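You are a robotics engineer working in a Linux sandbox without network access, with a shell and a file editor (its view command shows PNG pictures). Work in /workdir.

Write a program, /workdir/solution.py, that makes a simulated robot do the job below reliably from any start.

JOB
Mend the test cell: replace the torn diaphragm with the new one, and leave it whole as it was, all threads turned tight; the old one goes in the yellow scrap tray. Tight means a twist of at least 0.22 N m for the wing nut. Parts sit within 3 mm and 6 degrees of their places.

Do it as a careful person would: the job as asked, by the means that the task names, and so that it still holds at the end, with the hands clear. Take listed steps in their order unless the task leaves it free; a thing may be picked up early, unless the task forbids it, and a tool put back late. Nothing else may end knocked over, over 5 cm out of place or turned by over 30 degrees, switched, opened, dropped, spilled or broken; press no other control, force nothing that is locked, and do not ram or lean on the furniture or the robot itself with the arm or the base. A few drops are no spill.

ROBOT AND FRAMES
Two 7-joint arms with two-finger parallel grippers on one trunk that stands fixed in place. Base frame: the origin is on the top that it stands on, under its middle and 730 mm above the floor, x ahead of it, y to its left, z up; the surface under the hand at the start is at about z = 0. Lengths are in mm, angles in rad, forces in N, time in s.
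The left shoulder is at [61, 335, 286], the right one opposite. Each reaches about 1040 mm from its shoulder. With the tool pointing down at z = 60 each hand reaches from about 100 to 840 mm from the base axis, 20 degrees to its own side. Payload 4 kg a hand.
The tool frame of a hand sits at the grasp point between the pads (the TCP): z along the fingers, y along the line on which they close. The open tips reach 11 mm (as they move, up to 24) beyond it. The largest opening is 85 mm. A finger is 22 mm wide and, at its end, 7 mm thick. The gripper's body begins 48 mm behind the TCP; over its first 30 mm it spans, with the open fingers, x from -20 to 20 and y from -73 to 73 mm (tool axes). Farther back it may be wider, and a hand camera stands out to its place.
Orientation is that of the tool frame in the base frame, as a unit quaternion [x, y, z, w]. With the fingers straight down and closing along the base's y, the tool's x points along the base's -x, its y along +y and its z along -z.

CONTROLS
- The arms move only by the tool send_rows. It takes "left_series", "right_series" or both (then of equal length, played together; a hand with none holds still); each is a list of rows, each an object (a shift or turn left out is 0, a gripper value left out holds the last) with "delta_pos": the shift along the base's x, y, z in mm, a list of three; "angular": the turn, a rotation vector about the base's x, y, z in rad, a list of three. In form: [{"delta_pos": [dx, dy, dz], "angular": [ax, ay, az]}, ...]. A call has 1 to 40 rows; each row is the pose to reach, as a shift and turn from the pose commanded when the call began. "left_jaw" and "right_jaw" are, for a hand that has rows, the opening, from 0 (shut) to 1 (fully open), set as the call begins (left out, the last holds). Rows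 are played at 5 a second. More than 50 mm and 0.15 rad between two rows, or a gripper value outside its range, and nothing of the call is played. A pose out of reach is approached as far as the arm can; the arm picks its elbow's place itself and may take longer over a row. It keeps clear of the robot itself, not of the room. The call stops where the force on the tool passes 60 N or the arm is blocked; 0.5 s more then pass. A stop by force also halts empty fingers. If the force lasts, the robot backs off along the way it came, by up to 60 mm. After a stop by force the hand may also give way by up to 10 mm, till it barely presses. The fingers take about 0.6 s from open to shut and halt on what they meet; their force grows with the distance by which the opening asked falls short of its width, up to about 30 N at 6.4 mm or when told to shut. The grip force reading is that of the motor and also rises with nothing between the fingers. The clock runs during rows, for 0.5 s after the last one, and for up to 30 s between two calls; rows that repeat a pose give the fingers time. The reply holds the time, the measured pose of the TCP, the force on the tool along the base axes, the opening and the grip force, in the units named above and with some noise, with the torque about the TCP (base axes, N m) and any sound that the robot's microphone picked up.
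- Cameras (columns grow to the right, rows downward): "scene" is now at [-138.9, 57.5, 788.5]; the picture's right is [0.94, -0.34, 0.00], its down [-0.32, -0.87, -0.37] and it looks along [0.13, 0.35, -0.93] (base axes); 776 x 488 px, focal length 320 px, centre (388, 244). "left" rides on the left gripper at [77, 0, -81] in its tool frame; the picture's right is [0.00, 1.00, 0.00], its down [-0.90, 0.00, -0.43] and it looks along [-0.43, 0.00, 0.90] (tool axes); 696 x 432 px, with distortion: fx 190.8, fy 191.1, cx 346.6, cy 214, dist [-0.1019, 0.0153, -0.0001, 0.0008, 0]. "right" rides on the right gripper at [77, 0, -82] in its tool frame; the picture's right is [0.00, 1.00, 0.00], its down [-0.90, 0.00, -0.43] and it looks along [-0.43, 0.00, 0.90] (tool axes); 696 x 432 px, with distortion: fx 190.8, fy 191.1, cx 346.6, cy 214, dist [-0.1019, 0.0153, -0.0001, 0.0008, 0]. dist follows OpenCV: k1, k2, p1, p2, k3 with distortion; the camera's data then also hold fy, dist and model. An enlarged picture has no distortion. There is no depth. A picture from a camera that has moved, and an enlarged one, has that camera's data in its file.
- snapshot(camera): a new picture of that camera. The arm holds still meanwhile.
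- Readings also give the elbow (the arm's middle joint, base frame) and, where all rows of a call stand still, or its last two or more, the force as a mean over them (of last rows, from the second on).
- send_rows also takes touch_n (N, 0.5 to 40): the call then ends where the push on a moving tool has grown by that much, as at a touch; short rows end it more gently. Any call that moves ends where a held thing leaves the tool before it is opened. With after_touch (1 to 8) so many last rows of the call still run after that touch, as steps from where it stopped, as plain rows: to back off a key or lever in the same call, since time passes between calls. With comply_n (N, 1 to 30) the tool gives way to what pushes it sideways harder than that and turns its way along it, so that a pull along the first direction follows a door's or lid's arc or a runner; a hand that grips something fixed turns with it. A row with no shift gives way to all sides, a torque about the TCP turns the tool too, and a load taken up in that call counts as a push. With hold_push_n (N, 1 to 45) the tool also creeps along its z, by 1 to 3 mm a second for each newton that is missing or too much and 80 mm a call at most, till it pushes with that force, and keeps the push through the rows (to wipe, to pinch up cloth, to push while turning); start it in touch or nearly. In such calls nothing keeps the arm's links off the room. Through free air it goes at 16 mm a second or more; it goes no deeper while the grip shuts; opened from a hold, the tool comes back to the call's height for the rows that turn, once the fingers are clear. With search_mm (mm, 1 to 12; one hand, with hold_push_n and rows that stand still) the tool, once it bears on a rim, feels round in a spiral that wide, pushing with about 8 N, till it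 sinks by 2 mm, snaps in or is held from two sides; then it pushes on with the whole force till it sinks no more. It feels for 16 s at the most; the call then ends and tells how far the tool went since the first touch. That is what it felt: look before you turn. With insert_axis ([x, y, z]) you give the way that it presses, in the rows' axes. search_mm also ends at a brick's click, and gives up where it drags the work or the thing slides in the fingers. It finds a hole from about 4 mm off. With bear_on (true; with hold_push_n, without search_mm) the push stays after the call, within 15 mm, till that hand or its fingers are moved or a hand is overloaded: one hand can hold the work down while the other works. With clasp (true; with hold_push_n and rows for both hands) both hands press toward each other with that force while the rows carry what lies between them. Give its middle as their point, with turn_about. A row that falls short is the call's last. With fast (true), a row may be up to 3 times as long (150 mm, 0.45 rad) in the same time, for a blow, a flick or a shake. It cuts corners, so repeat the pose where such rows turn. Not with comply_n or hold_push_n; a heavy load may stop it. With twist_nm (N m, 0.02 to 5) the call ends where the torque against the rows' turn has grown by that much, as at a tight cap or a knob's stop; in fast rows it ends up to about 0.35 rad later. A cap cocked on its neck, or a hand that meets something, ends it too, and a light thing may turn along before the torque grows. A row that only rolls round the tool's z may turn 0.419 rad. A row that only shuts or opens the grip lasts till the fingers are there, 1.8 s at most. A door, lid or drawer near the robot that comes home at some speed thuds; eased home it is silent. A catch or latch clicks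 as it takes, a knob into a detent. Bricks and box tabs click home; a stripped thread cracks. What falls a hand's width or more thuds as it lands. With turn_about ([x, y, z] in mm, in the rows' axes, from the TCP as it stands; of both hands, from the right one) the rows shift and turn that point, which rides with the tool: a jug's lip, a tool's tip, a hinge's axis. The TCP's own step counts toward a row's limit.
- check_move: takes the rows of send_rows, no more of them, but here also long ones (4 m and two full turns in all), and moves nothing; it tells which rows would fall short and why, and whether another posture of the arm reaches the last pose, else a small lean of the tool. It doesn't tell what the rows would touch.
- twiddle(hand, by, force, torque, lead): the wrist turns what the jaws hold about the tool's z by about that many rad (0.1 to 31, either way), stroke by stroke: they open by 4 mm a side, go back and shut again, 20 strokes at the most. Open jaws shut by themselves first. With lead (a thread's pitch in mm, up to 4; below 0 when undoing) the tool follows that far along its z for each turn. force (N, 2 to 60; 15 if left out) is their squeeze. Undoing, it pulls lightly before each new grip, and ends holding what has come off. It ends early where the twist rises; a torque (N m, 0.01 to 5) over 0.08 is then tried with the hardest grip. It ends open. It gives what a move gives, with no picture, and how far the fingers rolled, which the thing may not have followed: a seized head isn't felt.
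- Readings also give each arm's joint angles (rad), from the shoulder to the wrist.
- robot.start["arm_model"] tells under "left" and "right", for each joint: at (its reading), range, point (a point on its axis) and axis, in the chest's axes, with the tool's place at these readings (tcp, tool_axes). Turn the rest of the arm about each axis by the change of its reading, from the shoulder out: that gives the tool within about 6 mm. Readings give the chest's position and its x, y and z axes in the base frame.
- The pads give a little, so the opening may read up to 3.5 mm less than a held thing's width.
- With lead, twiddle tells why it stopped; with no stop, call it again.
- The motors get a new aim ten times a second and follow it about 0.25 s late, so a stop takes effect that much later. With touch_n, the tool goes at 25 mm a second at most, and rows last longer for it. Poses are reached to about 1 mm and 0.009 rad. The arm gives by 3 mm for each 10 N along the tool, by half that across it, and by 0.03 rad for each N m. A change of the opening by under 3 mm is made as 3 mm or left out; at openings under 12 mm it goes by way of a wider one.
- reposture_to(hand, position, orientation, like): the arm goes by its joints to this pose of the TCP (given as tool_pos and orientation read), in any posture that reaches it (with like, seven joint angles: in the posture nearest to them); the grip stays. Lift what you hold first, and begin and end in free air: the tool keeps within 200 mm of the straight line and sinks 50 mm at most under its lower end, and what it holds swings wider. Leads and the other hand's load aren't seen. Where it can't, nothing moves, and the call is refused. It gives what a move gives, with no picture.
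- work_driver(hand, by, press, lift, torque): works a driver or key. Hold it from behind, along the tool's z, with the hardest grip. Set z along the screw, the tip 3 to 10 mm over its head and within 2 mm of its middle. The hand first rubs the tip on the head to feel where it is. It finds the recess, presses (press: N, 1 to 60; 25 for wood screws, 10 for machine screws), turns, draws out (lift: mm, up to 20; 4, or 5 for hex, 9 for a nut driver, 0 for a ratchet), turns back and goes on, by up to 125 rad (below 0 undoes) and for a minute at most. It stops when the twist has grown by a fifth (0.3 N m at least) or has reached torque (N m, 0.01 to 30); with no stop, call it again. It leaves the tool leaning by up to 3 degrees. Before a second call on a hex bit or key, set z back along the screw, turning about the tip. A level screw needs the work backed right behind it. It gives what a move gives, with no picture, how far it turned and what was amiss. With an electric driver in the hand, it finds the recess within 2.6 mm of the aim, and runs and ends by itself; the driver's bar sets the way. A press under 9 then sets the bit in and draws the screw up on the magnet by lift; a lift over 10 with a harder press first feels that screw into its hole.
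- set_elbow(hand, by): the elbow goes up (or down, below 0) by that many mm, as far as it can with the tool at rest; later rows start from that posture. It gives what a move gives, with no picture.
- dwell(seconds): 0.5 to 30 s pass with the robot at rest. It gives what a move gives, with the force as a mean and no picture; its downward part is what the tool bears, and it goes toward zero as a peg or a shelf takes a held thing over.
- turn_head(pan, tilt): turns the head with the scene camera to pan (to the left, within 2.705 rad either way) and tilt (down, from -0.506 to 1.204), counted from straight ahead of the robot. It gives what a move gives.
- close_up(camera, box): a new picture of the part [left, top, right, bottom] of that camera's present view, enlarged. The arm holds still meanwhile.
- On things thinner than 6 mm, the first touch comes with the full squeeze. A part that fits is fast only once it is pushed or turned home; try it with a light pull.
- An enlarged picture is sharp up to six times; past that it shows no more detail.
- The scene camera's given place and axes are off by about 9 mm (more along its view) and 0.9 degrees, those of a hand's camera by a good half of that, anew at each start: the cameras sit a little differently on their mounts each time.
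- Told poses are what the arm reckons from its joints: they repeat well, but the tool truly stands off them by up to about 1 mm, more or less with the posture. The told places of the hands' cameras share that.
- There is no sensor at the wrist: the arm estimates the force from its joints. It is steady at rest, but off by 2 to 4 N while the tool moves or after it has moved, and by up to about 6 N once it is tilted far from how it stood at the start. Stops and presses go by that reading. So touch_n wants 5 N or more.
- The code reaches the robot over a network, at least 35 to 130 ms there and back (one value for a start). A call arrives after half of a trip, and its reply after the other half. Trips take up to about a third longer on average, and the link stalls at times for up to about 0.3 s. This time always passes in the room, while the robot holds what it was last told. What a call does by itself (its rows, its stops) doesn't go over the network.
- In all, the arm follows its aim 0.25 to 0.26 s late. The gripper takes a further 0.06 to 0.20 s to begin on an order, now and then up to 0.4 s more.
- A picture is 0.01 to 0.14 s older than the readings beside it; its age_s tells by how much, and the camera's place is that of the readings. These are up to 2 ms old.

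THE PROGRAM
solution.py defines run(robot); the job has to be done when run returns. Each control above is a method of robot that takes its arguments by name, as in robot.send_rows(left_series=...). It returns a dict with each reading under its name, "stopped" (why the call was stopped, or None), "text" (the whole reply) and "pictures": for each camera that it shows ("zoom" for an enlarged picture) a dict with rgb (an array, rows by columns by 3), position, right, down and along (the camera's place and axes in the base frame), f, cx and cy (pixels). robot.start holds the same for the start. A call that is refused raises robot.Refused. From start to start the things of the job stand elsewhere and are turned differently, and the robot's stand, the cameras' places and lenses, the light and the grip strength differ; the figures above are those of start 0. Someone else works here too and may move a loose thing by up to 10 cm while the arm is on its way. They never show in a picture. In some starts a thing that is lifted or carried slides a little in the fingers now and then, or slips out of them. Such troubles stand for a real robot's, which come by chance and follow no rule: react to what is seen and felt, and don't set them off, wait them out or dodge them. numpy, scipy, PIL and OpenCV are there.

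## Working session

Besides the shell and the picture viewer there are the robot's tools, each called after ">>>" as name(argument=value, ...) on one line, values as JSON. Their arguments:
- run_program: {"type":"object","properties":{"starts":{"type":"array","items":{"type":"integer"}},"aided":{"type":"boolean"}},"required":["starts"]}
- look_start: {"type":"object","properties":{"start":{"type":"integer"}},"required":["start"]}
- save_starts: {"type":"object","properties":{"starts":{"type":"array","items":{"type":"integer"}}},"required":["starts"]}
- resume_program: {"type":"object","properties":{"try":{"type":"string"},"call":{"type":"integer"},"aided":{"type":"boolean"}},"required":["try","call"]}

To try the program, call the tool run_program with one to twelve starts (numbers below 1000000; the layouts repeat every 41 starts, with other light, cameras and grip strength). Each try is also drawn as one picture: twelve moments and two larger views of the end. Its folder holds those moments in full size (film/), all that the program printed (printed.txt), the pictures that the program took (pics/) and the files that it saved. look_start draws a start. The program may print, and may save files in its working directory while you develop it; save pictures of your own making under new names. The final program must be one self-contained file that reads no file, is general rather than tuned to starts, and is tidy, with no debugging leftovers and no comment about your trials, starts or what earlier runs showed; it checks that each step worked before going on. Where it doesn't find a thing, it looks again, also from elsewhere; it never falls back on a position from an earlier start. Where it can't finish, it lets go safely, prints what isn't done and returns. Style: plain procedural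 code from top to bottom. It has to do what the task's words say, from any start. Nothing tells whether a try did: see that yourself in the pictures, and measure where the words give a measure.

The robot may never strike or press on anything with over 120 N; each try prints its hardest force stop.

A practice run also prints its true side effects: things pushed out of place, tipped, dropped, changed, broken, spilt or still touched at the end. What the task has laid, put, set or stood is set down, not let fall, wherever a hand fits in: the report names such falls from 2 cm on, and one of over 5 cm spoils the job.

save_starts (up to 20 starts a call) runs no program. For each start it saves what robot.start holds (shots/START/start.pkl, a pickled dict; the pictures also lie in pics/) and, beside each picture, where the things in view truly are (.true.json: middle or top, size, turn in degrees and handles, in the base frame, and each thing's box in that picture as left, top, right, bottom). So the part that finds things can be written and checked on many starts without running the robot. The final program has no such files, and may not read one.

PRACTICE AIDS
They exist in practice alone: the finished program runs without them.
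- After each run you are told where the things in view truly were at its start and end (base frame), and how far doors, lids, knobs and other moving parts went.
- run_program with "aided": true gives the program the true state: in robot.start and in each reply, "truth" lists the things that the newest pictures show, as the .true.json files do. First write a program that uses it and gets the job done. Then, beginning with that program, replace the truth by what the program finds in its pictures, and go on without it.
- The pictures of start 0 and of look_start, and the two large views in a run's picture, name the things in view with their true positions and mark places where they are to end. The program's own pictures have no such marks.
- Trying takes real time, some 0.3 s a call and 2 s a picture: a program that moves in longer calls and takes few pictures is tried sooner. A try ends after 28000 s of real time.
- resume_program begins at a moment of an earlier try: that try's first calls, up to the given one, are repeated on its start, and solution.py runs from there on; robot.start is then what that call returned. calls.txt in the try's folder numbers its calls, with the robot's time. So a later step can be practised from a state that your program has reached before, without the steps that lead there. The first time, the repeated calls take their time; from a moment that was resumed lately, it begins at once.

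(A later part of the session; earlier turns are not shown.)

```bash
cd /workdir; ls; ls src dev; cp dev/solution_clean_031.py solution.py; wc -l src/*; cat dev/build.sh
```

```text
dev
pics
runs
shots
solution.py
src
src_016
src_019
src_022
src_024
src_027
src_028
src_030
start0
tab.py
dev:
al.py
build.sh
cal.py
cal2.py
col.py
debug.py
dq.py
e1.py
e2.py
e3.py
e4.py
e5.py
e6.py
e7.py
e8.py
e9.py
el.py
ev.sh
fin.py
fits.sh
g1.py
g2.py
g3.py
g4.py
g5.py
g6.py
g7.py
g8.py
g9.py
harness.py
lg.sh
lib0.py
lim.py
mk.sh
mock.py
mont.py
mp.py
off.py
probe1.py
q.py
reach.pkl
rep.py
res.py
sag.py
solution_clean_031.py
st.py
st1.py
st2.py
sumchk.py
t17.py
t18.py
t19.py
t20.py
t21.py
tw.py
vis0.py
vw.py

src:
a_head.py
b_shapes.py
c_parts.py
d_vision.py
e_scene.py
f_arm.py
g_survey.py
h_plan.py
i_handle.py
j_nuts.py
k_job.py
   77 src/a_head.py
   97 src/b_shapes.py
   81 src/c_parts.py
  202 src/d_vision.py
  157 src/e_scene.py
  222 src/f_arm.py
  142 src/g_survey.py
  242 src/h_plan.py
  274 src/i_handle.py
  158 src/j_nuts.py
   74 src/k_job.py
 1726 total
#!/bin/bash
# build.sh [debug [extra.py]]
cd /workdir
python3 - "$@" <<'PY'
import glob,sys
s="\n\n\n".join(open(f).read().strip("\n") for f in sorted(glob.glob("src/[a-z]_*.py")))+"\n"
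if len(sys.argv)>1: s+=open("dev/debug.py").read()
for x in sys.argv[2:]: s+=open(x).read()
open("solution.py","w").write(s)
PY
python3 -c "import ast;ast.parse(open('/workdir/solution.py').read())"; wc -l solution.py
```

```bash
cd /workdir; cat src/a_head.py src/f_arm.py src/h_plan.py
```

```text
"""Replace the torn diaphragm of the test cell.

One arm does the job while the other stands aside.  Every part is found by
fitting its outline to pictures of the hand camera, on the bench, in the cell
and in the fingers.  Lengths are in mm and angles in rad; a pose is a 4 x 4
matrix in the base frame, and a part's own origin is the middle of its foot.
"""
import contextlib
import itertools
import math

import cv2
import numpy as np
from scipy.optimize import least_squares
from scipy.spatial import ConvexHull
from scipy.spatial.transform import Rotation

UP = np.array([0.0, 0.0, 1.0])
TURN = 2 * math.pi
QUARTER = TURN / 4
DEG = math.pi / 180


# ---------------------------------------------------------------- geometry

def pose_of(place=(0, 0, 0), turn=(0, 0, 0)):
    pose = np.eye(4)
    pose[:3, :3] = Rotation.from_rotvec(turn).as_matrix()
    pose[:3, 3] = place
    return pose


def standing(place, yaw=0.0):
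    return pose_of(place, yaw * UP)


def apply(pose, points):
    return np.asarray(points, float) @ pose[:3, :3].T + pose[:3, 3]


def inverse(pose):
    return np.linalg.inv(pose)


def shifted(pose, shift):
    return pose_of(shift) @ pose


def heading(angle):
    return np.array([math.cos(angle), math.sin(angle), 0.0])


def bearing(vector):
    return math.atan2(vector[1], vector[0])


def wrap(angle, period=TURN):
    return (angle + period / 2) % period - period / 2


def unit(vectors):
    return vectors / np.maximum(np.linalg.norm(vectors, axis=-1, keepdims=True), 1e-9)


def apart(a, b):
    """The level distance between two places."""
    return math.hypot(a[0] - b[0], a[1] - b[1])


def tilt_of(pose):
    return math.acos(min(1.0, max(-1.0, pose[2, 2])))


def yaw_of(pose):
    return bearing(pose[:3, 0])


# ----------------------------------------------------------------- the arm
# A stance is five numbers: the TCP's place, the azimuth of the camera's side of the hand,
# and how far the fingers lean toward that side.

STILL = [{"delta_pos": [0.0, 0.0, 0.0]}]
SIDES = {"right": 1, "left": -1}
WRIST = 310.0
SHOULDER = 286.0
CLEAR = 150.0
LOOKOUT = 240.0
COLUMN_BERTH = 180.0
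ELBOW_PLAY = 0.3


class Trouble(Exception):
    """A step that can't be finished."""


def order(job, control, **arguments):
    reply = getattr(job["robot"], control)(**arguments)
    job["readings"].update(reply)
    return reply


def reading(job, name):
    return job["readings"][job["hand"] + "_" + name]


def tool_pose(job):
    return pose_of(reading(job, "tool_pos"), Rotation.from_quat(reading(job, "orientation")).as_rotvec())


def tool_at(stance):
    return standing(stance[:3], stance[3]) @ pose_of(turn=(0, -stance[4], 0)) @ np.diag([1.0, -1, -1, 1])


def arm_bearing(job, place):
    return bearing(place[:3] - job["bases"][job["hand"]])


def easy_azimuth(job, place):
    return arm_bearing(job, place) - SIDES[job["hand"]] * 35 * DEG


def stance_now(job):
    """The present stance, with the azimuth counted the way the wrist is wound."""
    tool = tool_pose(job)
    wound = arm_bearing(job, tool[:3, 3]) + SIDES[job["hand"]] * reading(job, "joint angles")[6]
    azimuth = wound + wrap(bearing(tool[:3, 1]) + TURN / 4 - wound)
    return np.r_[tool[:3, 3], azimuth, math.asin(tool[:3, 2] @ heading(azimuth))]


def at_height(stance, height):
    return np.r_[stance[:2], height, stance[3:]]


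def round_the_column(job, start, goal):
    """The stances after the start on a line to a goal, bent where it would pass close to the other arm's column."""
    foot = next(base for hand, base in job["bases"].items() if hand != job["hand"])
    length, way = apart(start, goal), []
    for share in np.linspace(0, 1, int(length / 50) + 2)[1:-1]:
        stance = start + share * (goal - start)
        least = min(COLUMN_BERTH, apart(start, foot) + 0.6 * share * length,
                    apart(goal, foot) + 0.6 * (1 - share) * length)
        if apart(stance, foot) < least:
            way.append(np.r_[foot[:2] + least * unit(stance[:2] - foot[:2]), stance[2:]])
    return way + [goal]


def between(job, stances, step, turn):
    """The stances after the first on a way through all of them, at most a step and a turn apart."""
    way = [stances[0]]
    for start, goal in zip(stances, stances[1:]):
        for corner in round_the_column(job, start, goal):
            change = corner - way[-1]
            count = max(1, math.ceil(np.linalg.norm(change[:3]) / step), math.ceil(math.hypot(*change[3:]) / turn))
            way += [corner - change * left / count for left in range(count)[::-1]]
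    return way[1:]


def rows_through(job, stances):
    now, rows, last = tool_pose(job), [], np.zeros(3)
    for stance in stances:
        tool = tool_at(stance)
        turn = Rotation.from_matrix(tool[:3, :3] @ now[:3, :3].T).as_rotvec()
        last = min((turn, turn - TURN * unit(turn)), key=lambda vector: np.linalg.norm(vector - last))
        rows.append({"delta_pos": (tool[:3, 3] - now[:3, 3]).tolist(), "angular": last.tolist()})
    return rows


def straight_rows(shift, step=45.0):
    count = max(1, math.ceil(np.linalg.norm(shift) / step))
    return [{"delta_pos": (shift * (i + 1) / count).tolist()} for i in range(count)]


def rolling_rows(roll, lift=0.0):
    """Rows that ease into and out of a roll about the upright, which keeps the hand on its axis."""
    count = max(2, math.ceil(abs(roll) / 0.16))
    shares = (1 - np.cos(np.arange(1, count + 1) * math.pi / count)) / 2
    return [{"delta_pos": [0.0, 0.0, lift * share], "angular": [0.0, 0.0, roll * share]} for share in shares]


def follow_held(job):
    """Keeps track of the carried part."""
    name = job["held"]["name"]
    thing = job["things"][name]
    thing["pose"] = tool_pose(job) @ job["held"]["pose"]
    if reading(job, "opening") < job["held"]["opening"] - 4:
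        print(f"The {name} has slipped out of the fingers.")
        thing.update(pose=fallen_pose(job, name, thing["pose"]), lost=True)
        job["held"] = None


def send(job, rows, opening=None, **options):
    """Plays rows on the working hand; tells whether the call was stopped."""
    options[job["hand"] + "_series"] = rows
    if opening is not None:
        options[job["hand"] + "_jaw"] = min(1.0, opening / 85)
    stopped = order(job, "send_rows", **options)["stopped"]
    if job["held"]:
        follow_held(job)
    return bool(stopped)


def reachable(job, stances, leeway=0.0):
    """Whether the arm can go through the stances, with some leeway to all sides at the last two."""
    spare = [stance + np.r_[leeway * heading(i * QUARTER), 0, 0]
             for stance in stances[:-3:-1] for i in range(4) if leeway]
    ways = (between(job, [stance_now(job)] + stances + spare, 30 * size, 0.12 * size) for size in 1.2 ** np.arange(30))
    rows = rows_through(job, next(way for way in ways if len(way) <= 40))
    try:
        return not any("fall short" in key for key in job["robot"].check_move(**{job["hand"] + "_series": rows}))
    except job["robot"].Refused:
        return False


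def arrived(job, goal, slack=3.0):
    miss = stance_now(job) - goal
    return np.linalg.norm(miss[:3]) < slack and math.hypot(*miss[3:]) < 0.02 + slack / 100


def keep_elbow_up(job):
    if reading(job, "elbow")[2] < 440:
        with contextlib.suppress(job["robot"].Refused):
            order(job, "set_elbow", hand=job["hand"], by=80)


def glide(job, goal, opening=None, step=45.0, **options):
    """Moves to a stance; tells whether the hand got there."""
    way = between(job, [stance_now(job), goal], step, 0.13)
    for piece in np.array_split(way, math.ceil(len(way) / 16)):
        if send(job, rows_through(job, piece), opening, **options) or not arrived(job, piece[-1], 10):
            break
    return arrived(job, goal)


def rise(job, height):
    now = stance_now(job)
    return now[2] > height - 3 or glide(job, at_height(now, height))


def travel(job, goal, opening=None):
    """Goes up, across and down to a stance in free air, or back if it falls short; tells whether the hand got there."""
    if not rise(job, min(goal[2], CLEAR)):
        return False
    start = stance_now(job)
    glide(job, at_height(goal, max(goal[2], start[2] if apart(goal, start) > 150 else 0)), opening)
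    keep_elbow_up(job)
    if arrived(job, goal) or (apart(goal, stance_now(job)) < 25 and glide(job, goal)):
        return True
    glide(job, at_height(start, max(start[2], stance_now(job)[2])))
    return False


def elbow_astray(job):
    """How far the third joint is from the arm's best posture, with the elbow away from the robot's middle."""
    stance = stance_now(job)
    roll = stance[3] - easy_azimuth(job, stance)
    return reading(job, "joint angles")[2] + 0.65 * SIDES[job["hand"]] + 0.27 * roll


def swing_elbow_out(job):
    if abs(elbow_astray(job)) > ELBOW_PLAY and rise(job, LOOKOUT):
        joints = np.array(reading(job, "joint angles")) - 1.75 * elbow_astray(job) * np.eye(7)[2]
        with contextlib.suppress(job["robot"].Refused):
            order(job, "reposture_to", hand=job["hand"], position=list(reading(job, "tool_pos")),
                  orientation=list(reading(job, "orientation")), like=joints.tolist())


def feel_down(job, goal, heights):
    """Comes down by stages at these heights over a stance, which keeps the joints' play taken up.

    Tells whether nothing was in the way and nothing slipped out of the fingers."""
    held, stages = job["held"], [at_height(goal, goal[2] + height) for height in heights]
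    glide(job, stages[0])
    for stage in stages[1:]:
        if not any(job["held"] is held and glide(job, stage, step=step, touch_n=12) for step in (5, 2)):
            return False
    return job["held"] is held


def press_down(job, height, force):
    """Sinks slowly to a height of the TCP; tells whether it touched something before."""
    depth = min(58.0, max(1.0, stance_now(job)[2] - height))
    return send(job, straight_rows(-depth * UP, 1.5), touch_n=force)


def take_view(job, middle=None, half=0.0):
    """A picture of the hand camera: its whole view, or enlarged round a point."""
    if middle is None:
        picture = order(job, "snapshot", camera=job["hand"])["pictures"][job["hand"]]
        job["lens"] = dict(view_of(picture), pose=inverse(tool_pose(job)) @ view_of(picture)["told"])
    else:
        lens = dict(job["lens"], pose=tool_pose(job) @ job["lens"]["pose"] @ job["mount"])
        size = np.array(lens["rgb"].shape[1::-1], float)
        reach = min(200.0, max(36.0, half * pixels_per_mm(lens, middle)))
        pixel = np.clip(project(lens, middle), reach, size - reach)
        box = np.r_[pixel - reach, pixel + reach].tolist()
        picture = order(job, "close_up", camera=job["hand"], box=box)["pictures"]["zoom"]
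    return dict(view_of(picture, job["mount"]), fingers=[(fingers(reading(job, "opening")), tool_pose(job))])


# ---------------------------------------------------------------- planning

LEANS = np.array([0, 8, -8, 15, -15, 22, -22, 30, -30]) * DEG
STEEP_LEANS = np.array([45, -42, 36, -35, 28, -28]) * DEG
STEEPEST = 42 * DEG
ASKEW = 1 * DEG
TOPPLED = 45 * DEG
PAD = 18.0
SNUG = 2.5
LEEWAY = 3.5


def top_of(thing):
    return apply(thing["pose"], corners_of(thing["solids"]))[:, 2].max()


def hover(job, name, stance):
    """The stance raised so that the part, if it is held, passes over everything else."""
    tallest = max(top_of(thing) for other, thing in job["things"].items() if other != name)
    hang = PARTS[name]["grip"] + 30 * abs(stance[4])
    return at_height(stance, max(tallest + 13 + hang, stance[2] + 35))


def on_cell(job, place):
    x, y, _ = apply(inverse(job["things"]["cell"]["pose"]), place[:3])
    return bool(abs(x) < 84 and abs(y) < 37)


def skyline(job, name, margin=4.0):
    """Maps of how high things stand, a part itself left out: one without what belongs to the cell, one with it."""
    maps = [job["ground"].copy(), job["ground"].copy()]
    for other, thing in job["things"].items():
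        for solid in thing["solids"] if other != name else []:
            heights = footprint(job["places"], [solid], thing["pose"]) * top_of(dict(thing, solids=[solid]))
            for each in maps[on_cell(job, thing["pose"][:3, 3]):]:
                np.maximum(each, heights, out=each, casting="unsafe")
    return [cv2.dilate(each, disc(margin)) for each in maps]


def fallen_pose(job, name, pose):
    """Where a part that has dropped from a pose likely stands: on its seat if it was over it, else on what is below."""
    place = seat_of(job, name)[:3, 3]
    if apart(place, pose[:3, 3]) > 10:
        heights = skyline(dict(job, ground=0 * job["ground"]), name, 1)[1]
        place = np.r_[pose[:2, 3], pick_up(heights, on_map(job["places"], [[pose[:3, 3]]]))[0]]
    return standing(place, yaw_of(pose))


def passable(job, maps, points, stances, grace=0.0):
    """Whether points of the tool frame stay over the maps' heights on a way, and the wrist in reach but for a grace."""
    shoulder = job["bases"][job["hand"]] + SHOULDER * UP
    for stance in between(job, stances, 25, 0.25)[::-1]:
        tool = tool_at(stance)
        wrist, palm = apply(tool, [-WRIST * UP, -0.5 * WRIST * UP])
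        if (apart(wrist, shoulder) < 232 - grace or np.linalg.norm(wrist - shoulder) > 712 + grace
                or any(apart(palm, base) < 120 - grace for base in job["bases"].values())):
            return False
        placed = apply(tool, points)
        heights = pick_up(maps[not on_cell(job, stance)], on_map(job["places"], placed)[None])[0]
        if (placed[:, 2] + 1 < heights).any():
            return False
    return True


def azimuths(job, place, first, step):
    """The azimuths whole steps from a first one that suit the wrist at a place, the easiest first."""
    easy = easy_azimuth(job, place)
    turns = wrap(first + step * np.arange(round(TURN / step)) - easy)
    return [easy + turn for turn in sorted(turns, key=abs) if abs(turn) < 135 * DEG]


def widest_grip(name):
    """The figures for taking a part at its widest along its x axis, as one that lies on its side has to be taken."""
    corners = corners_of(PARTS[name]["solids"])
    half = corners[:, 0].max()
    return {"grip": corners[corners[:, 0] > half - 0.1, 2].mean() + PAD, "opening": 2 * half + 17, "width": 2 * half}


def by_the_tips(job, name):
    return name in NUTS and job["things"][name]["width"] > PARTS[name]["width"]


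def grip_azimuths(job, name):
    pose = job["things"][name]["pose"]
    if name in NUTS:
        first, step = yaw_of(pose) + QUARTER * by_the_tips(job, name), TURN / 2
    elif math.sin(tilt_of(pose)) > 0.5:
        first, step = bearing(pose[:3, 2]), TURN / 2
    else:
        first, step = yaw_of(job["things"]["cell"]["pose"]), 15 * DEG
    return azimuths(job, pose[:3, 3], first, step)


def grip_stance(job, name, azimuth, lean):
    """The stance that takes a part where it is, with the finger tips over what it rests on."""
    thing = job["things"][name]
    pads = apply(thing["pose"], (thing["grip"] - PAD) * UP)
    pads[2] = max(pads[2], apply(thing["pose"], corners_of(thing["solids"]))[:, 2].min() + 7) + 9 * abs(math.sin(lean))
    return np.r_[pads - PAD * (math.sin(lean) * heading(azimuth) - math.cos(lean) * UP), azimuth, lean]


def load_points(job, name, held):
    """Points on the hand and on a part that it holds at a pose, in the tool frame."""
    thing = job["things"][name]
    return np.r_[hand_points(thing["opening"]), apply(held, part_points(thing["solids"]))]


def placing_stance(held, points, place, azimuth):
    """The stance that stands a held part at a place, as upright as the hand can lean, with no point lower."""
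    stance = np.r_[0, 0, 0, azimuth, np.clip(math.atan2(held[0, 2], -held[2, 2]), -STEEPEST, STEEPEST)]
    stance[:3] = place - (tool_at(stance) @ held)[:3, 3]
    depth = place[2] - apply(tool_at(stance), points)[:, 2].min()
    return at_height(stance, stance[2] + depth) if depth > 1 else stance


def plan_placing(job, name, maps, held, start, goals):
    """The first of the goals that a held part can be brought to from a stance, and the stance that stands it there."""
    points, checks = load_points(job, name, held), 0
    skew, step = 0.0, 15 * DEG
    if name == "cover" or by_the_tips(job, name):
        skew, step = yaw_of(tool_at(placing_stance(held, points, UP, 0)) @ held), TURN / 2
    for goal in goals:
        place, misses = goal["pose"][:3, 3], 0
        for azimuth in goal.get("azimuths") or azimuths(job, place, yaw_of(goal["pose"]) - skew, step):
            end = placing_stance(held, points, place, azimuth)
            way = [hover(job, name, start), hover(job, name, end), end]
            if passable(job, maps, points, way):
                if reachable(job, way, goal.get("leeway", LEEWAY)):
                    return goal, end
                checks, misses = checks + 1, misses + 1
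                if checks > 60:
                    return None
                if misses > 3 and len(goals) > 1:
                    break
    return None


def plan_taking(job, name, goals, leans):
    """The stance that takes a part so that it can be brought to one of the goals, that goal, and the stance there."""
    pose, points = job["things"][name]["pose"], hand_points(job["things"][name]["opening"])
    margins = (skyline(job, name), LEEWAY, 0.0), (skyline(job, name, 1), 1.0, 6.0)
    for lean in leans if goals else []:
        dead_ends = 0
        for (maps, leeway, grace), azimuth in itertools.product(margins, grip_azimuths(job, name)):
            if lean * heading(azimuth) @ pose[:3, 2] > 0.2:
                continue
            stance = grip_stance(job, name, azimuth, lean)
            above = hover(job, name, stance)
            way = [at_height(stance_now(job), max(above[2], stance_now(job)[2])), above, stance]
            if (dead_ends < (6 if name == "cover" else 1) and passable(job, maps, points, way, grace)
                    and reachable(job, way, leeway)):
                plan = plan_placing(job, name, margins[0][0], inverse(tool_at(stance)) @ pose, stance, goals)
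                if plan:
                    return stance, *plan
                dead_ends += 1
    return None


def plan_fetching(job, name, goals_of):
    """Chooses how to grip a part; gives the stance, and whether it only serves to stand the part anew on the bench."""
    thing, goals = job["things"][name], goals_of(job, name)
    tilt, hint = tilt_of(thing["pose"]), goals[0].get("lean", 0) if goals else 0
    usual = [0.0] if name in NUTS else sorted(LEANS, key=lambda lean: abs(lean - hint))
    righting = sorted(np.r_[LEANS, STEEP_LEANS], key=lambda lean: abs(abs(lean) - tilt / 2))
    as_usual, at_widest = tilt < TOPPLED, tilt > TOPPLED and name != "cover"
    if name in NUTS:
        at_widest, as_usual = np.abs(thing["pose"][2, :2]) < 0.5
    for possible, grip, leans, makeshift in ((tilt < ASKEW, PARTS[name], usual, False),
                                             (as_usual, PARTS[name], righting, True),
                                             (at_widest, widest_grip(name), righting, True)):
        if possible:
            thing.update(grip)
            plan = plan_taking(job, name, parking(job, name) if makeshift else goals, leans)
            if plan:
                return plan[0], makeshift
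    return None


def room_round(job, taken, points):
    """How far each of some points lies from what a map marks as taken."""
    room = cv2.distanceTransform((taken == 0).astype(np.uint8), cv2.DIST_L2, 5) * MAP_STEP
    return pick_up(room, on_map(job["places"], points))


def parking(job, name):
    """Goals on the bare bench for a part, clear of later parts' lots: its own lot, then near and roomy spots."""
    places, things, lots = job["places"], job["things"], job["lots"]
    taken = job["ground"] + sum(lots[other]["room"] for other in ORDER[ORDER.index(name) + 1:] if other in lots)
    for other, thing in things.items():
        if other != name and (other == "cell" or not on_cell(job, thing["pose"][:3, 3])):
            berth = {"cell": 2, "tray": 2, "new diaphragm": 14}.get(other, 6)
            taken += cv2.dilate(footprint(places, thing["solids"], thing["pose"]), disc(berth))
    cell = things["cell"]["pose"]
    spots = apply(cell, grid(300, 10 if name == "cover" else 5))
    reach = np.linalg.norm(spots - job["bases"][job["hand"]], axis=1)
    squeeze = np.maximum(110 - room_round(job, job["ground"] > 120, spots[None])[0], 0)
    effort = np.linalg.norm(spots - cell[:3, 3], axis=1) + 3 * (squeeze + np.maximum(np.abs(reach - 472) - 207, 0))
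    found = []
    for yaw in yaw_of(cell) + (np.arange(-90, 90, 15) * DEG if name == "cover" else np.zeros(1)):
        points = spots[:, None] + apply(standing((0, 0, 0), yaw), part_points(PARTS[name]["solids"]))
        spare = room_round(job, taken, points).min(1)
        cost = effort - 6 * np.minimum(spare, 18) + 20 * abs(yaw - yaw_of(cell))
        found += [(cost[i], spots[i], yaw) for i in np.flatnonzero(spare > 5)]
    chosen = []
    for _, spot, yaw in sorted(found, key=lambda entry: entry[0])[:2500]:
        if len(chosen) < 90 and all(apart(spot, at) > 16 or abs(yaw - turn) > 0.4 for at, turn in chosen):
            chosen.append((spot, yaw))
    goals = [{"pose": standing(spot, yaw), "entry": 0, "slack": 12, "leeway": 2 * LEEWAY} for spot, yaw in chosen]
    return [goal for goal in ([lots[name]] if name in lots else []) + goals
            if all(apart(goal["pose"][:3, 3], spot) > 25 for spot in things[name].get("awkward", []))]


def allot_parking(job):
    """Shares the bare bench out among the parts, the most awkward first, each with room for the fingers."""
    things, lots = job["things"], job["lots"]
    for name in ("cover", "clamp ring", *reversed(NUTS), "piston", "spring", "spring cap"):
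        parked = {other: dict(things[other], pose=lots[other]["pose"])
                  for other in ORDER[:ORDER.index(name)] if other in lots}
        trial = dict(job, things={other: things[other] for other in ("cell", "tray", "new diaphragm", name)} | parked)
        plan = plan_taking(trial, name, parking(trial, name), [0.0] if name in NUTS else LEANS)
        if plan:
            goal, stance = plan[1:]
            pose = standing(goal["pose"][:3, 3], stance[3]) if name in NUTS else goal["pose"]
            jaws = [solid for solid in fingers(PARTS[name]["opening"]) if solid["corners"][:, 2].max() > 0]
            room = cv2.dilate(footprint(job["places"], PARTS[name]["solids"], pose), disc(6))
            room |= footprint(job["places"], jaws, tool_at(stance))
            lots[name] = dict(goal, pose=pose, room=room, lean=stance[4], leeway=LEEWAY)


def seat(job, name):
    """A part's seat as a goal, drawn toward where the hand saw the parts as it took them out."""
    pose = seat_of(job, name)
    offset = np.median([job["things"][other]["first seen"] for other in STACK], 0) - pose[:3, 3]
    return [{"pose": shifted(pose, offset * (0.6, 0.6, 0)), "entry": PARTS[name]["entry"], "slack": SNUG}]


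def in_tray(job, name):
    spots = sorted(grid(2, 1, (13, 0, 0), (0, 8, 0)), key=np.linalg.norm)
    return [{"pose": job["things"]["tray"]["pose"] @ standing(spot + TRAY_FLOOR * UP), "entry": 24, "slack": 12}
            for spot in spots]
```

```bash
cd /workdir; cat src/i_handle.py src/k_job.py
```

```text
# ------------------------------------------------------- finding and moving

LOOSE = [2, 2, 2, 0.15, 0.15, 0.15]
CLOSING_IN = (1.5, 1, 0.6, 0.4, 0.3, 0.25)


def middle_of(job, name):
    thing = job["things"][name]
    corners = corners_of(thing["solids"])
    return apply(thing["pose"], corners[:, 2].max() / 2 * UP), np.linalg.norm(corners[:, :2], axis=1).max()


def neighbours(job, name):
    """The things that may hide some of a part, as (solids, pose)."""
    place = job["things"][name]["pose"][:3, 3]
    return [(thing["solids"], thing["pose"]) for other, thing in job["things"].items()
            if other != name and apart(thing["pose"][:3, 3], place) < 190]


def tumbled(name, place):
    """The poses in which a part may lean or lie on a place."""
    poses = []
    for tilt, yaw in itertools.product(PARTS[name]["tilts"], range(0, 360, 15)):
        pose = standing(place, yaw * DEG) @ pose_of(turn=(tilt * DEG, 0, 0) if tilt > 0 else (0, tilt * DEG, 0))
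        corners = apply(pose, corners_of(PARTS[name]["solids"]))
        poses.append(shifted(pose, place - (*corners[:, :2].mean(0), corners[:, 2].min())))
    return poses


def locate(job, name, reach=9.0, fallen=False):
    """Measures a part within reach of where it is thought to be; gives how well it fits, or nought if it is gone."""
    thing, others, period = job["things"][name], neighbours(job, name), PARTS[name]["period"]
    middle, radius = middle_of(job, name)
    view, coarse = take_view(job, middle, radius + reach + 12), max(0.75, reach / 22)

    def fit(poses, spread):
        rough = search(view, thing["solids"], poses, others, grid(reach, coarse), coarse, count=3, gap=1.5)
        return best_fit(view, thing["solids"], rough, others, spread, (1.35 * coarse, 1, 0.6, 0.4, 0.3, 0.25))

    span, step = (1.2 * reach * DEG, 3 * DEG) if name == "cover" else (period / 2, period / 15)
    turned = [thing["pose"] @ standing((0, 0, 0), yaw) for yaw in (np.arange(-span, span, step) if period else [0.0])]
    if tilt_of(thing["pose"]) > ASKEW:
        pose, quality = fit(turned if name == "spring" else [thing["pose"]], LOOSE)
    else:
        pose, quality = fit(turned, [2, 2, 0, 0, 0, 0.1 * bool(period)])
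    if fallen:
        other_pose, other_quality = fit(turned + tumbled(name, thing["pose"][:3, 3]), LOOSE)
        if other_quality > quality + 0.06:
            pose, quality = other_pose, other_quality
    elif pose is not None and on_cell(job, middle) and name not in NUTS:
        other_pose, other_quality = best_fit(view, thing["solids"], [pose], others, LOOSE, CLOSING_IN)
        if other_quality > quality + 0.1 and tilt_of(other_pose) > 2.5 * ASKEW:
            pose, quality = other_pose, other_quality
    twins = [at[:3, 3] for solids, at in others if solids is thing["solids"]]
    if quality < GOOD_FIT or any(apart(twin, pose[:3, 3]) < 12 for twin in twins):
        return 0.0
    thing["pose"] = pose
    return quality


def strays(job, name, view):
    """Poses for a lost part at what a view shows on ground that was bare, the known things left out."""
    places = job["places"]
    shown = past_the_robot(view, places, columns(job)) & (job["ground"] == 0)
    for other, thing in job["things"].items():
        if other != name:
            shown &= cv2.dilate(footprint(places, thing["solids"], thing["pose"], view["pose"][:3, 3]), disc(4)) == 0
    return blobs(view, places, shown, PARTS[name]["solids"])


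def whereabouts(job, name):
    """Yields the pose that a part was left in, unless it is lost, and then those at which the lookouts show it."""
    thing = job["things"][name]
    if not thing.pop("lost", False):
        yield thing["pose"]
    last = thing["pose"] if tilt_of(thing["pose"]) < ASKEW else fallen_pose(job, name, thing["pose"])
    for view in lookouts(job, last[:3, 3]):
        seen, near = [], [pose for pose in strays(job, name, view) if apart(pose[:3, 3], last[:3, 3]) < 200]
        for thing["pose"] in [last] + near[:4]:
            seen.append((locate(job, name, 45 if name == "cover" else 30, fallen=True), thing["pose"]))
        thing["pose"] = last
        yield from (pose for quality, pose in sorted(seen, key=lambda pair: -pair[0]) if quality)


def over_cell(job, name):
    """Brings the hand back over the middle of the cell, and the arm into its best posture.

    The hand rolls after, on or before the way, whichever keeps it clear."""
    now, place, ways = stance_now(job), job["things"]["cell"]["pose"][:3, 3], []
    goal = hover(job, name, np.r_[place, easy_azimuth(job, place), now[4] if job["held"] else 0])
    for height in (max(goal[2], now[2]), LOOKOUT):
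        start, end = at_height(now, height), at_height(goal, height)
        ways += [[start, corner, end] for corner in (np.r_[end[:3], now[3], end[4]], end, np.r_[start[:3], end[3:]])]
    ways.sort(key=lambda way: not passable(job, [job["ground"]] * 2, hand_points(85), way))
    way = next((way for way in ways if reachable(job, way)), None)
    if way and all(arrived(job, stance) or glide(job, stance) for stance in way):
        swing_elbow_out(job)


def come_over(job, name, goals_of):
    """Brings the open hand over a part and sees it there; gives the stance that takes it, and if it is a makeshift."""
    thing = job["things"][name]
    if abs(elbow_astray(job)) > ELBOW_PLAY:
        over_cell(job, name)
    for thing["pose"] in itertools.islice(whereabouts(job, name), 10):
        for _ in range(3):
            plan = plan_fetching(job, name, goals_of)
            if plan is None:
                over_cell(job, name)
                plan = plan_fetching(job, name, goals_of)
            if not (plan and travel(job, hover(job, name, plan[0]), thing["opening"]) and locate(job, name)):
                break
            planned, makeshift = plan
            azimuth = min(grip_azimuths(job, name), key=lambda angle: abs(angle - planned[3]))
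            stance = grip_stance(job, name, azimuth, planned[4])
            if apart(stance, planned) < 4 and abs(azimuth - planned[3]) < 0.2:
                return stance, makeshift
    raise Trouble(f"the {name} was not found within reach")


def view_in_hand(job, name):
    middle, radius = middle_of(job, name)
    return take_view(job, middle, min(radius, 40) + 14)


def note_grip(job, name):
    """Notes how a part sits between the jaws that have just shut on it, and how it looks there."""
    thing, tool = job["things"][name], tool_pose(job)
    thing["pose"] = shifted(thing["pose"], -apply(inverse(tool), thing["pose"][:3, 3])[1] * tool[:3, 1])
    view = view_in_hand(job, name)
    points, runs = seen_edges(view, thing["solids"], thing["pose"], neighbours(job, name), 1.0)
    pixels, normals = edges_in_picture(view, thing["pose"], points, runs)
    telling = np.abs((normals * unit(project(view, apply(thing["pose"], points) - UP) - pixels)).sum(1)) > 0.7
    job["held"] = {"name": name, "pose": inverse(tool) @ thing["pose"], "opening": reading(job, "opening"),
                   "edges": (points[telling], runs[telling])}
    if telling.any():
        job["held"]["look"] = edge_profiles(view, thing["pose"], *job["held"]["edges"])


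def measure_sag(job, view):
    """Sees how far the held part has slid down in the fingers."""
    held = job["held"]
    if "look" not in held:
        return
    pose, sags = tool_pose(job) @ held["pose"], np.arange(-2, 14, 0.25)
    likeness = np.array([edge_profiles(view, shifted(pose, -sag * UP), *held["edges"]) @ held["look"] for sag in sags])
    if likeness.max() > max(0.35, likeness[sags < 1.5].max() + 0.2):
        held["pose"] = inverse(tool_pose(job)) @ shifted(pose, -sags[likeness.argmax()] * UP)


def measure_twist(job, view):
    """Sees how far the held cover has turned about its round boss; gives that angle."""
    pose = tool_pose(job) @ job["held"]["pose"]
    turned = [pose @ standing((0, 0, 0), yaw) for yaw in np.arange(-15, 16) * DEG]
    rough = search(view, COVER, turned, [], np.zeros((1, 3)), 1.0, count=3, gap=1.5)
    seen, quality = best_fit(view, COVER, rough, [], [1, 1, 1, 0.01, 0.01, 0.05], CLOSING_IN)
    twist = yaw_of(inverse(pose) @ seen) if quality > GOOD_FIT else 0.0
    if abs(twist) < 0.8 * DEG:
        return 0.0
    job["held"]["pose"] = job["held"]["pose"] @ standing((0, 0, 0), twist)
    return twist


def pick(job, name, goals_of):
    """Takes a part and lifts it clear; tells whether the hand then holds it fit for its goals."""
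    thing = job["things"][name]
    stance, makeshift = come_over(job, name, goals_of)
    thing.setdefault("first seen", thing["pose"][:3, 3])
    if makeshift and tilt_of(thing["pose"]) < ASKEW:
        thing["awkward"] = thing.get("awkward", []) + [thing["pose"][:3, 3]]
    if feel_down(job, stance, (30, 20, 0)) or (makeshift and arrived(job, stance, 6)):
        send(job, STILL * 3, 0)
    if -4.5 < reading(job, "opening") - thing["width"] < 2.5 + 3 * makeshift:
        note_grip(job, name)
    else:
        send(job, STILL * 2, thing["opening"])
        thing["lost"] = True
    rise(job, hover(job, name, stance)[2])
    if makeshift:
        park_held(job)
        if job["held"]:
            raise Trouble(f"there is no room to stand the {name} anew")
    return job["held"] is not None


def lower_onto(job, goal, azimuth):
    """Feels the held part down onto a goal, if need be at spots round it; tells whether it got all the way."""
    held, snug = job["held"], goal["slack"] == SNUG
    rings = ((0, 1), (0.8, 6), (1.7, 8)) if snug else ((0, 1),)
    for shift in [radius * heading(azimuth + i * TURN / count) for radius, count in rings for i in range(count)]:
        view = view_in_hand(job, held["name"])
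        measure_sag(job, view)
        if held["name"] == "cover":
            azimuth -= measure_twist(job, view)
        points = load_points(job, held["name"], held["pose"])
        stance = placing_stance(held["pose"], points, goal["pose"][:3, 3] + shift, azimuth)
        ready = at_height(stance, stance[2] + goal["entry"] + 6)
        if not feel_down(job, ready, (14, 7, 0)):
            return False
        for force, most in ((6, 1.6), (14 if shift.any() else 10, 1.6 if snug else 8)):
            press_down(job, stance[2] - 6, force)
            gap = stance_now(job)[2] - stance[2]
            if not job["held"] or gap < most:
                return job["held"] is not None and (gap > -3 or not snug)
        rise(job, ready[2] + 14)
        if not job["held"]:
            break
    return False


def tray_has_moved(job):
    """Looks once more where the tray stands."""
    before = job["things"]["tray"]["pose"][:3, 3]
    find_by_colour(job, "tray", [take_view(job)], before)
    return apart(job["things"]["tray"]["pose"][:3, 3], before) > 10


def bring(job, name, goals_of):
    """Carries the held part to one of its goals and down onto it, still gripped; gives that goal."""
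    goals, stuck = goals_of(job, name), False
    for _ in range(6):
        if not (job["held"] and goals):
            break
        plan = plan_placing(job, name, skyline(job, name), job["held"]["pose"], stance_now(job), goals)
        if plan is None and stuck:
            break
        stuck = plan is None
        if stuck:
            over_cell(job, name)
            continue
        goal, above = plan[0], hover(job, name, plan[1])
        there = travel(job, above)
        if there and goals_of is in_tray:
            if tray_has_moved(job):
                goals = goals_of(job, name)
                continue
            there = arrived(job, above) or travel(job, above)
        if there and job["held"] and lower_onto(job, goal, above[3]):
            return goal
        rise(job, above[2])
        goals = [other for other in goals if apart(other["pose"][:3, 3], goal["pose"][:3, 3]) > 12]
    return None


def release(job, name, goal):
    """Lets a part go on its goal and draws the hand up; tells whether the part is then seen there, and level."""
    thing, stance = job["things"][name], stance_now(job)
    job["held"] = None
    send(job, STILL * 3, thing["opening"])
    thing["lost"] = tilt_of(thing["pose"]) > TOPPLED
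    thing["pose"] = standing((*thing["pose"][:2, 3], goal["pose"][2, 3]), yaw_of(thing["pose"]))
    rise(job, hover(job, name, stance)[2])
    return (locate(job, name) > 0 and tilt_of(thing["pose"]) < ASKEW
            and apart(thing["pose"][:3, 3], goal["pose"][:3, 3]) < goal["slack"])


def park_held(job):
    """Sets whatever is held down on the bench."""
    if job["held"]:
        name = job["held"]["name"]
        goal = bring(job, name, parking)
        if goal:
            release(job, name, goal)


def carry(job, name, goals_of):
    """Moves a part onto one of its goals."""
    for _ in range(6):
        if job["held"] or pick(job, name, goals_of):
            goal = bring(job, name, goals_of)
            if goal and release(job, name, goal):
                return
            park_held(job)
    raise Trouble(f"the {name} could not be set in place")
# ----------------------------------------------------------------- the job

def open_cell(job):
    job["strokes"] = {name: plan_stroke(job, name) for name in NUTS}
    allot_parking(job)
    for name in NUTS:
        unscrew(job, name)
        carry(job, name, parking)
    for name in STACK:
        carry(job, name, parking)


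def scrap_torn(job):
    things = job["things"]
    for _ in range(3):
        carry(job, "torn diaphragm", in_tray)
        tray_has_moved(job)
        x, y, _ = apply(inverse(things["tray"]["pose"]), things["torn diaphragm"]["pose"][:3, 3])
        if abs(x) < 60 and abs(y) < 50:
            return
    raise Trouble("the torn diaphragm doesn't lie in the tray")


def fit_new(job):
    carry(job, "new diaphragm", seat)


def close_cell(job):
    for name in reversed(STACK):
        carry(job, name, seat)


def tighten_nuts(job):
    """Runs one nut just home, so that the cover stays level, tightens the other, and then goes over both."""
    one, other = reversed(NUTS)
    for name, height in ((one, PARTS[one]["seat"]), (other, 0.0)):
        start_thread(job, name)
        run_down(job, name, height)
    for name in (one, other):
        reach_nut(job, name)
        run_down(job, name)
        if not locate(job, name, 3):
            raise Trouble(f"the {name} doesn't sit on the cover")


def clear_away(job):
    """Sets down what is still held, lets go and lifts the hand away."""
    park_held(job)
    while job["held"] and stance_now(job)[2] > 25 and not press_down(job, 20, 8):
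        pass
    job["held"] = None
    send(job, STILL * 3, reading(job, "opening") + 20)
    rise(job, 220)


def run(robot):
    start = robot.start
    job = {"robot": robot, "readings": dict(start), "hand": "right", "mount": np.eye(4), "things": {},
           "held": None, "lots": {},
           "bases": {hand: np.array([*start["arm_model"][hand]["point"][0][:2], 0.0]) for hand in SIDES}}
    steps = [("find the things", survey), ("open the cell", open_cell),
             ("put the torn diaphragm in the tray", scrap_torn), ("fit the new diaphragm", fit_new),
             ("put the cell together", close_cell), ("tighten the wing nuts", tighten_nuts)]
    try:
        while steps:
            steps[0][1](job)
            steps.pop(0)
        print("The test cell is mended and the torn diaphragm lies in the tray.")
    except (Trouble, robot.Refused) as trouble:
        print(f"Stopped: {trouble}. Not done: {'; '.join(what for what, _ in steps)}.")
    try:
        clear_away(job)
    except (Trouble, robot.Refused) as trouble:
        print(f"The hand could not be cleared away: {trouble}.")
```

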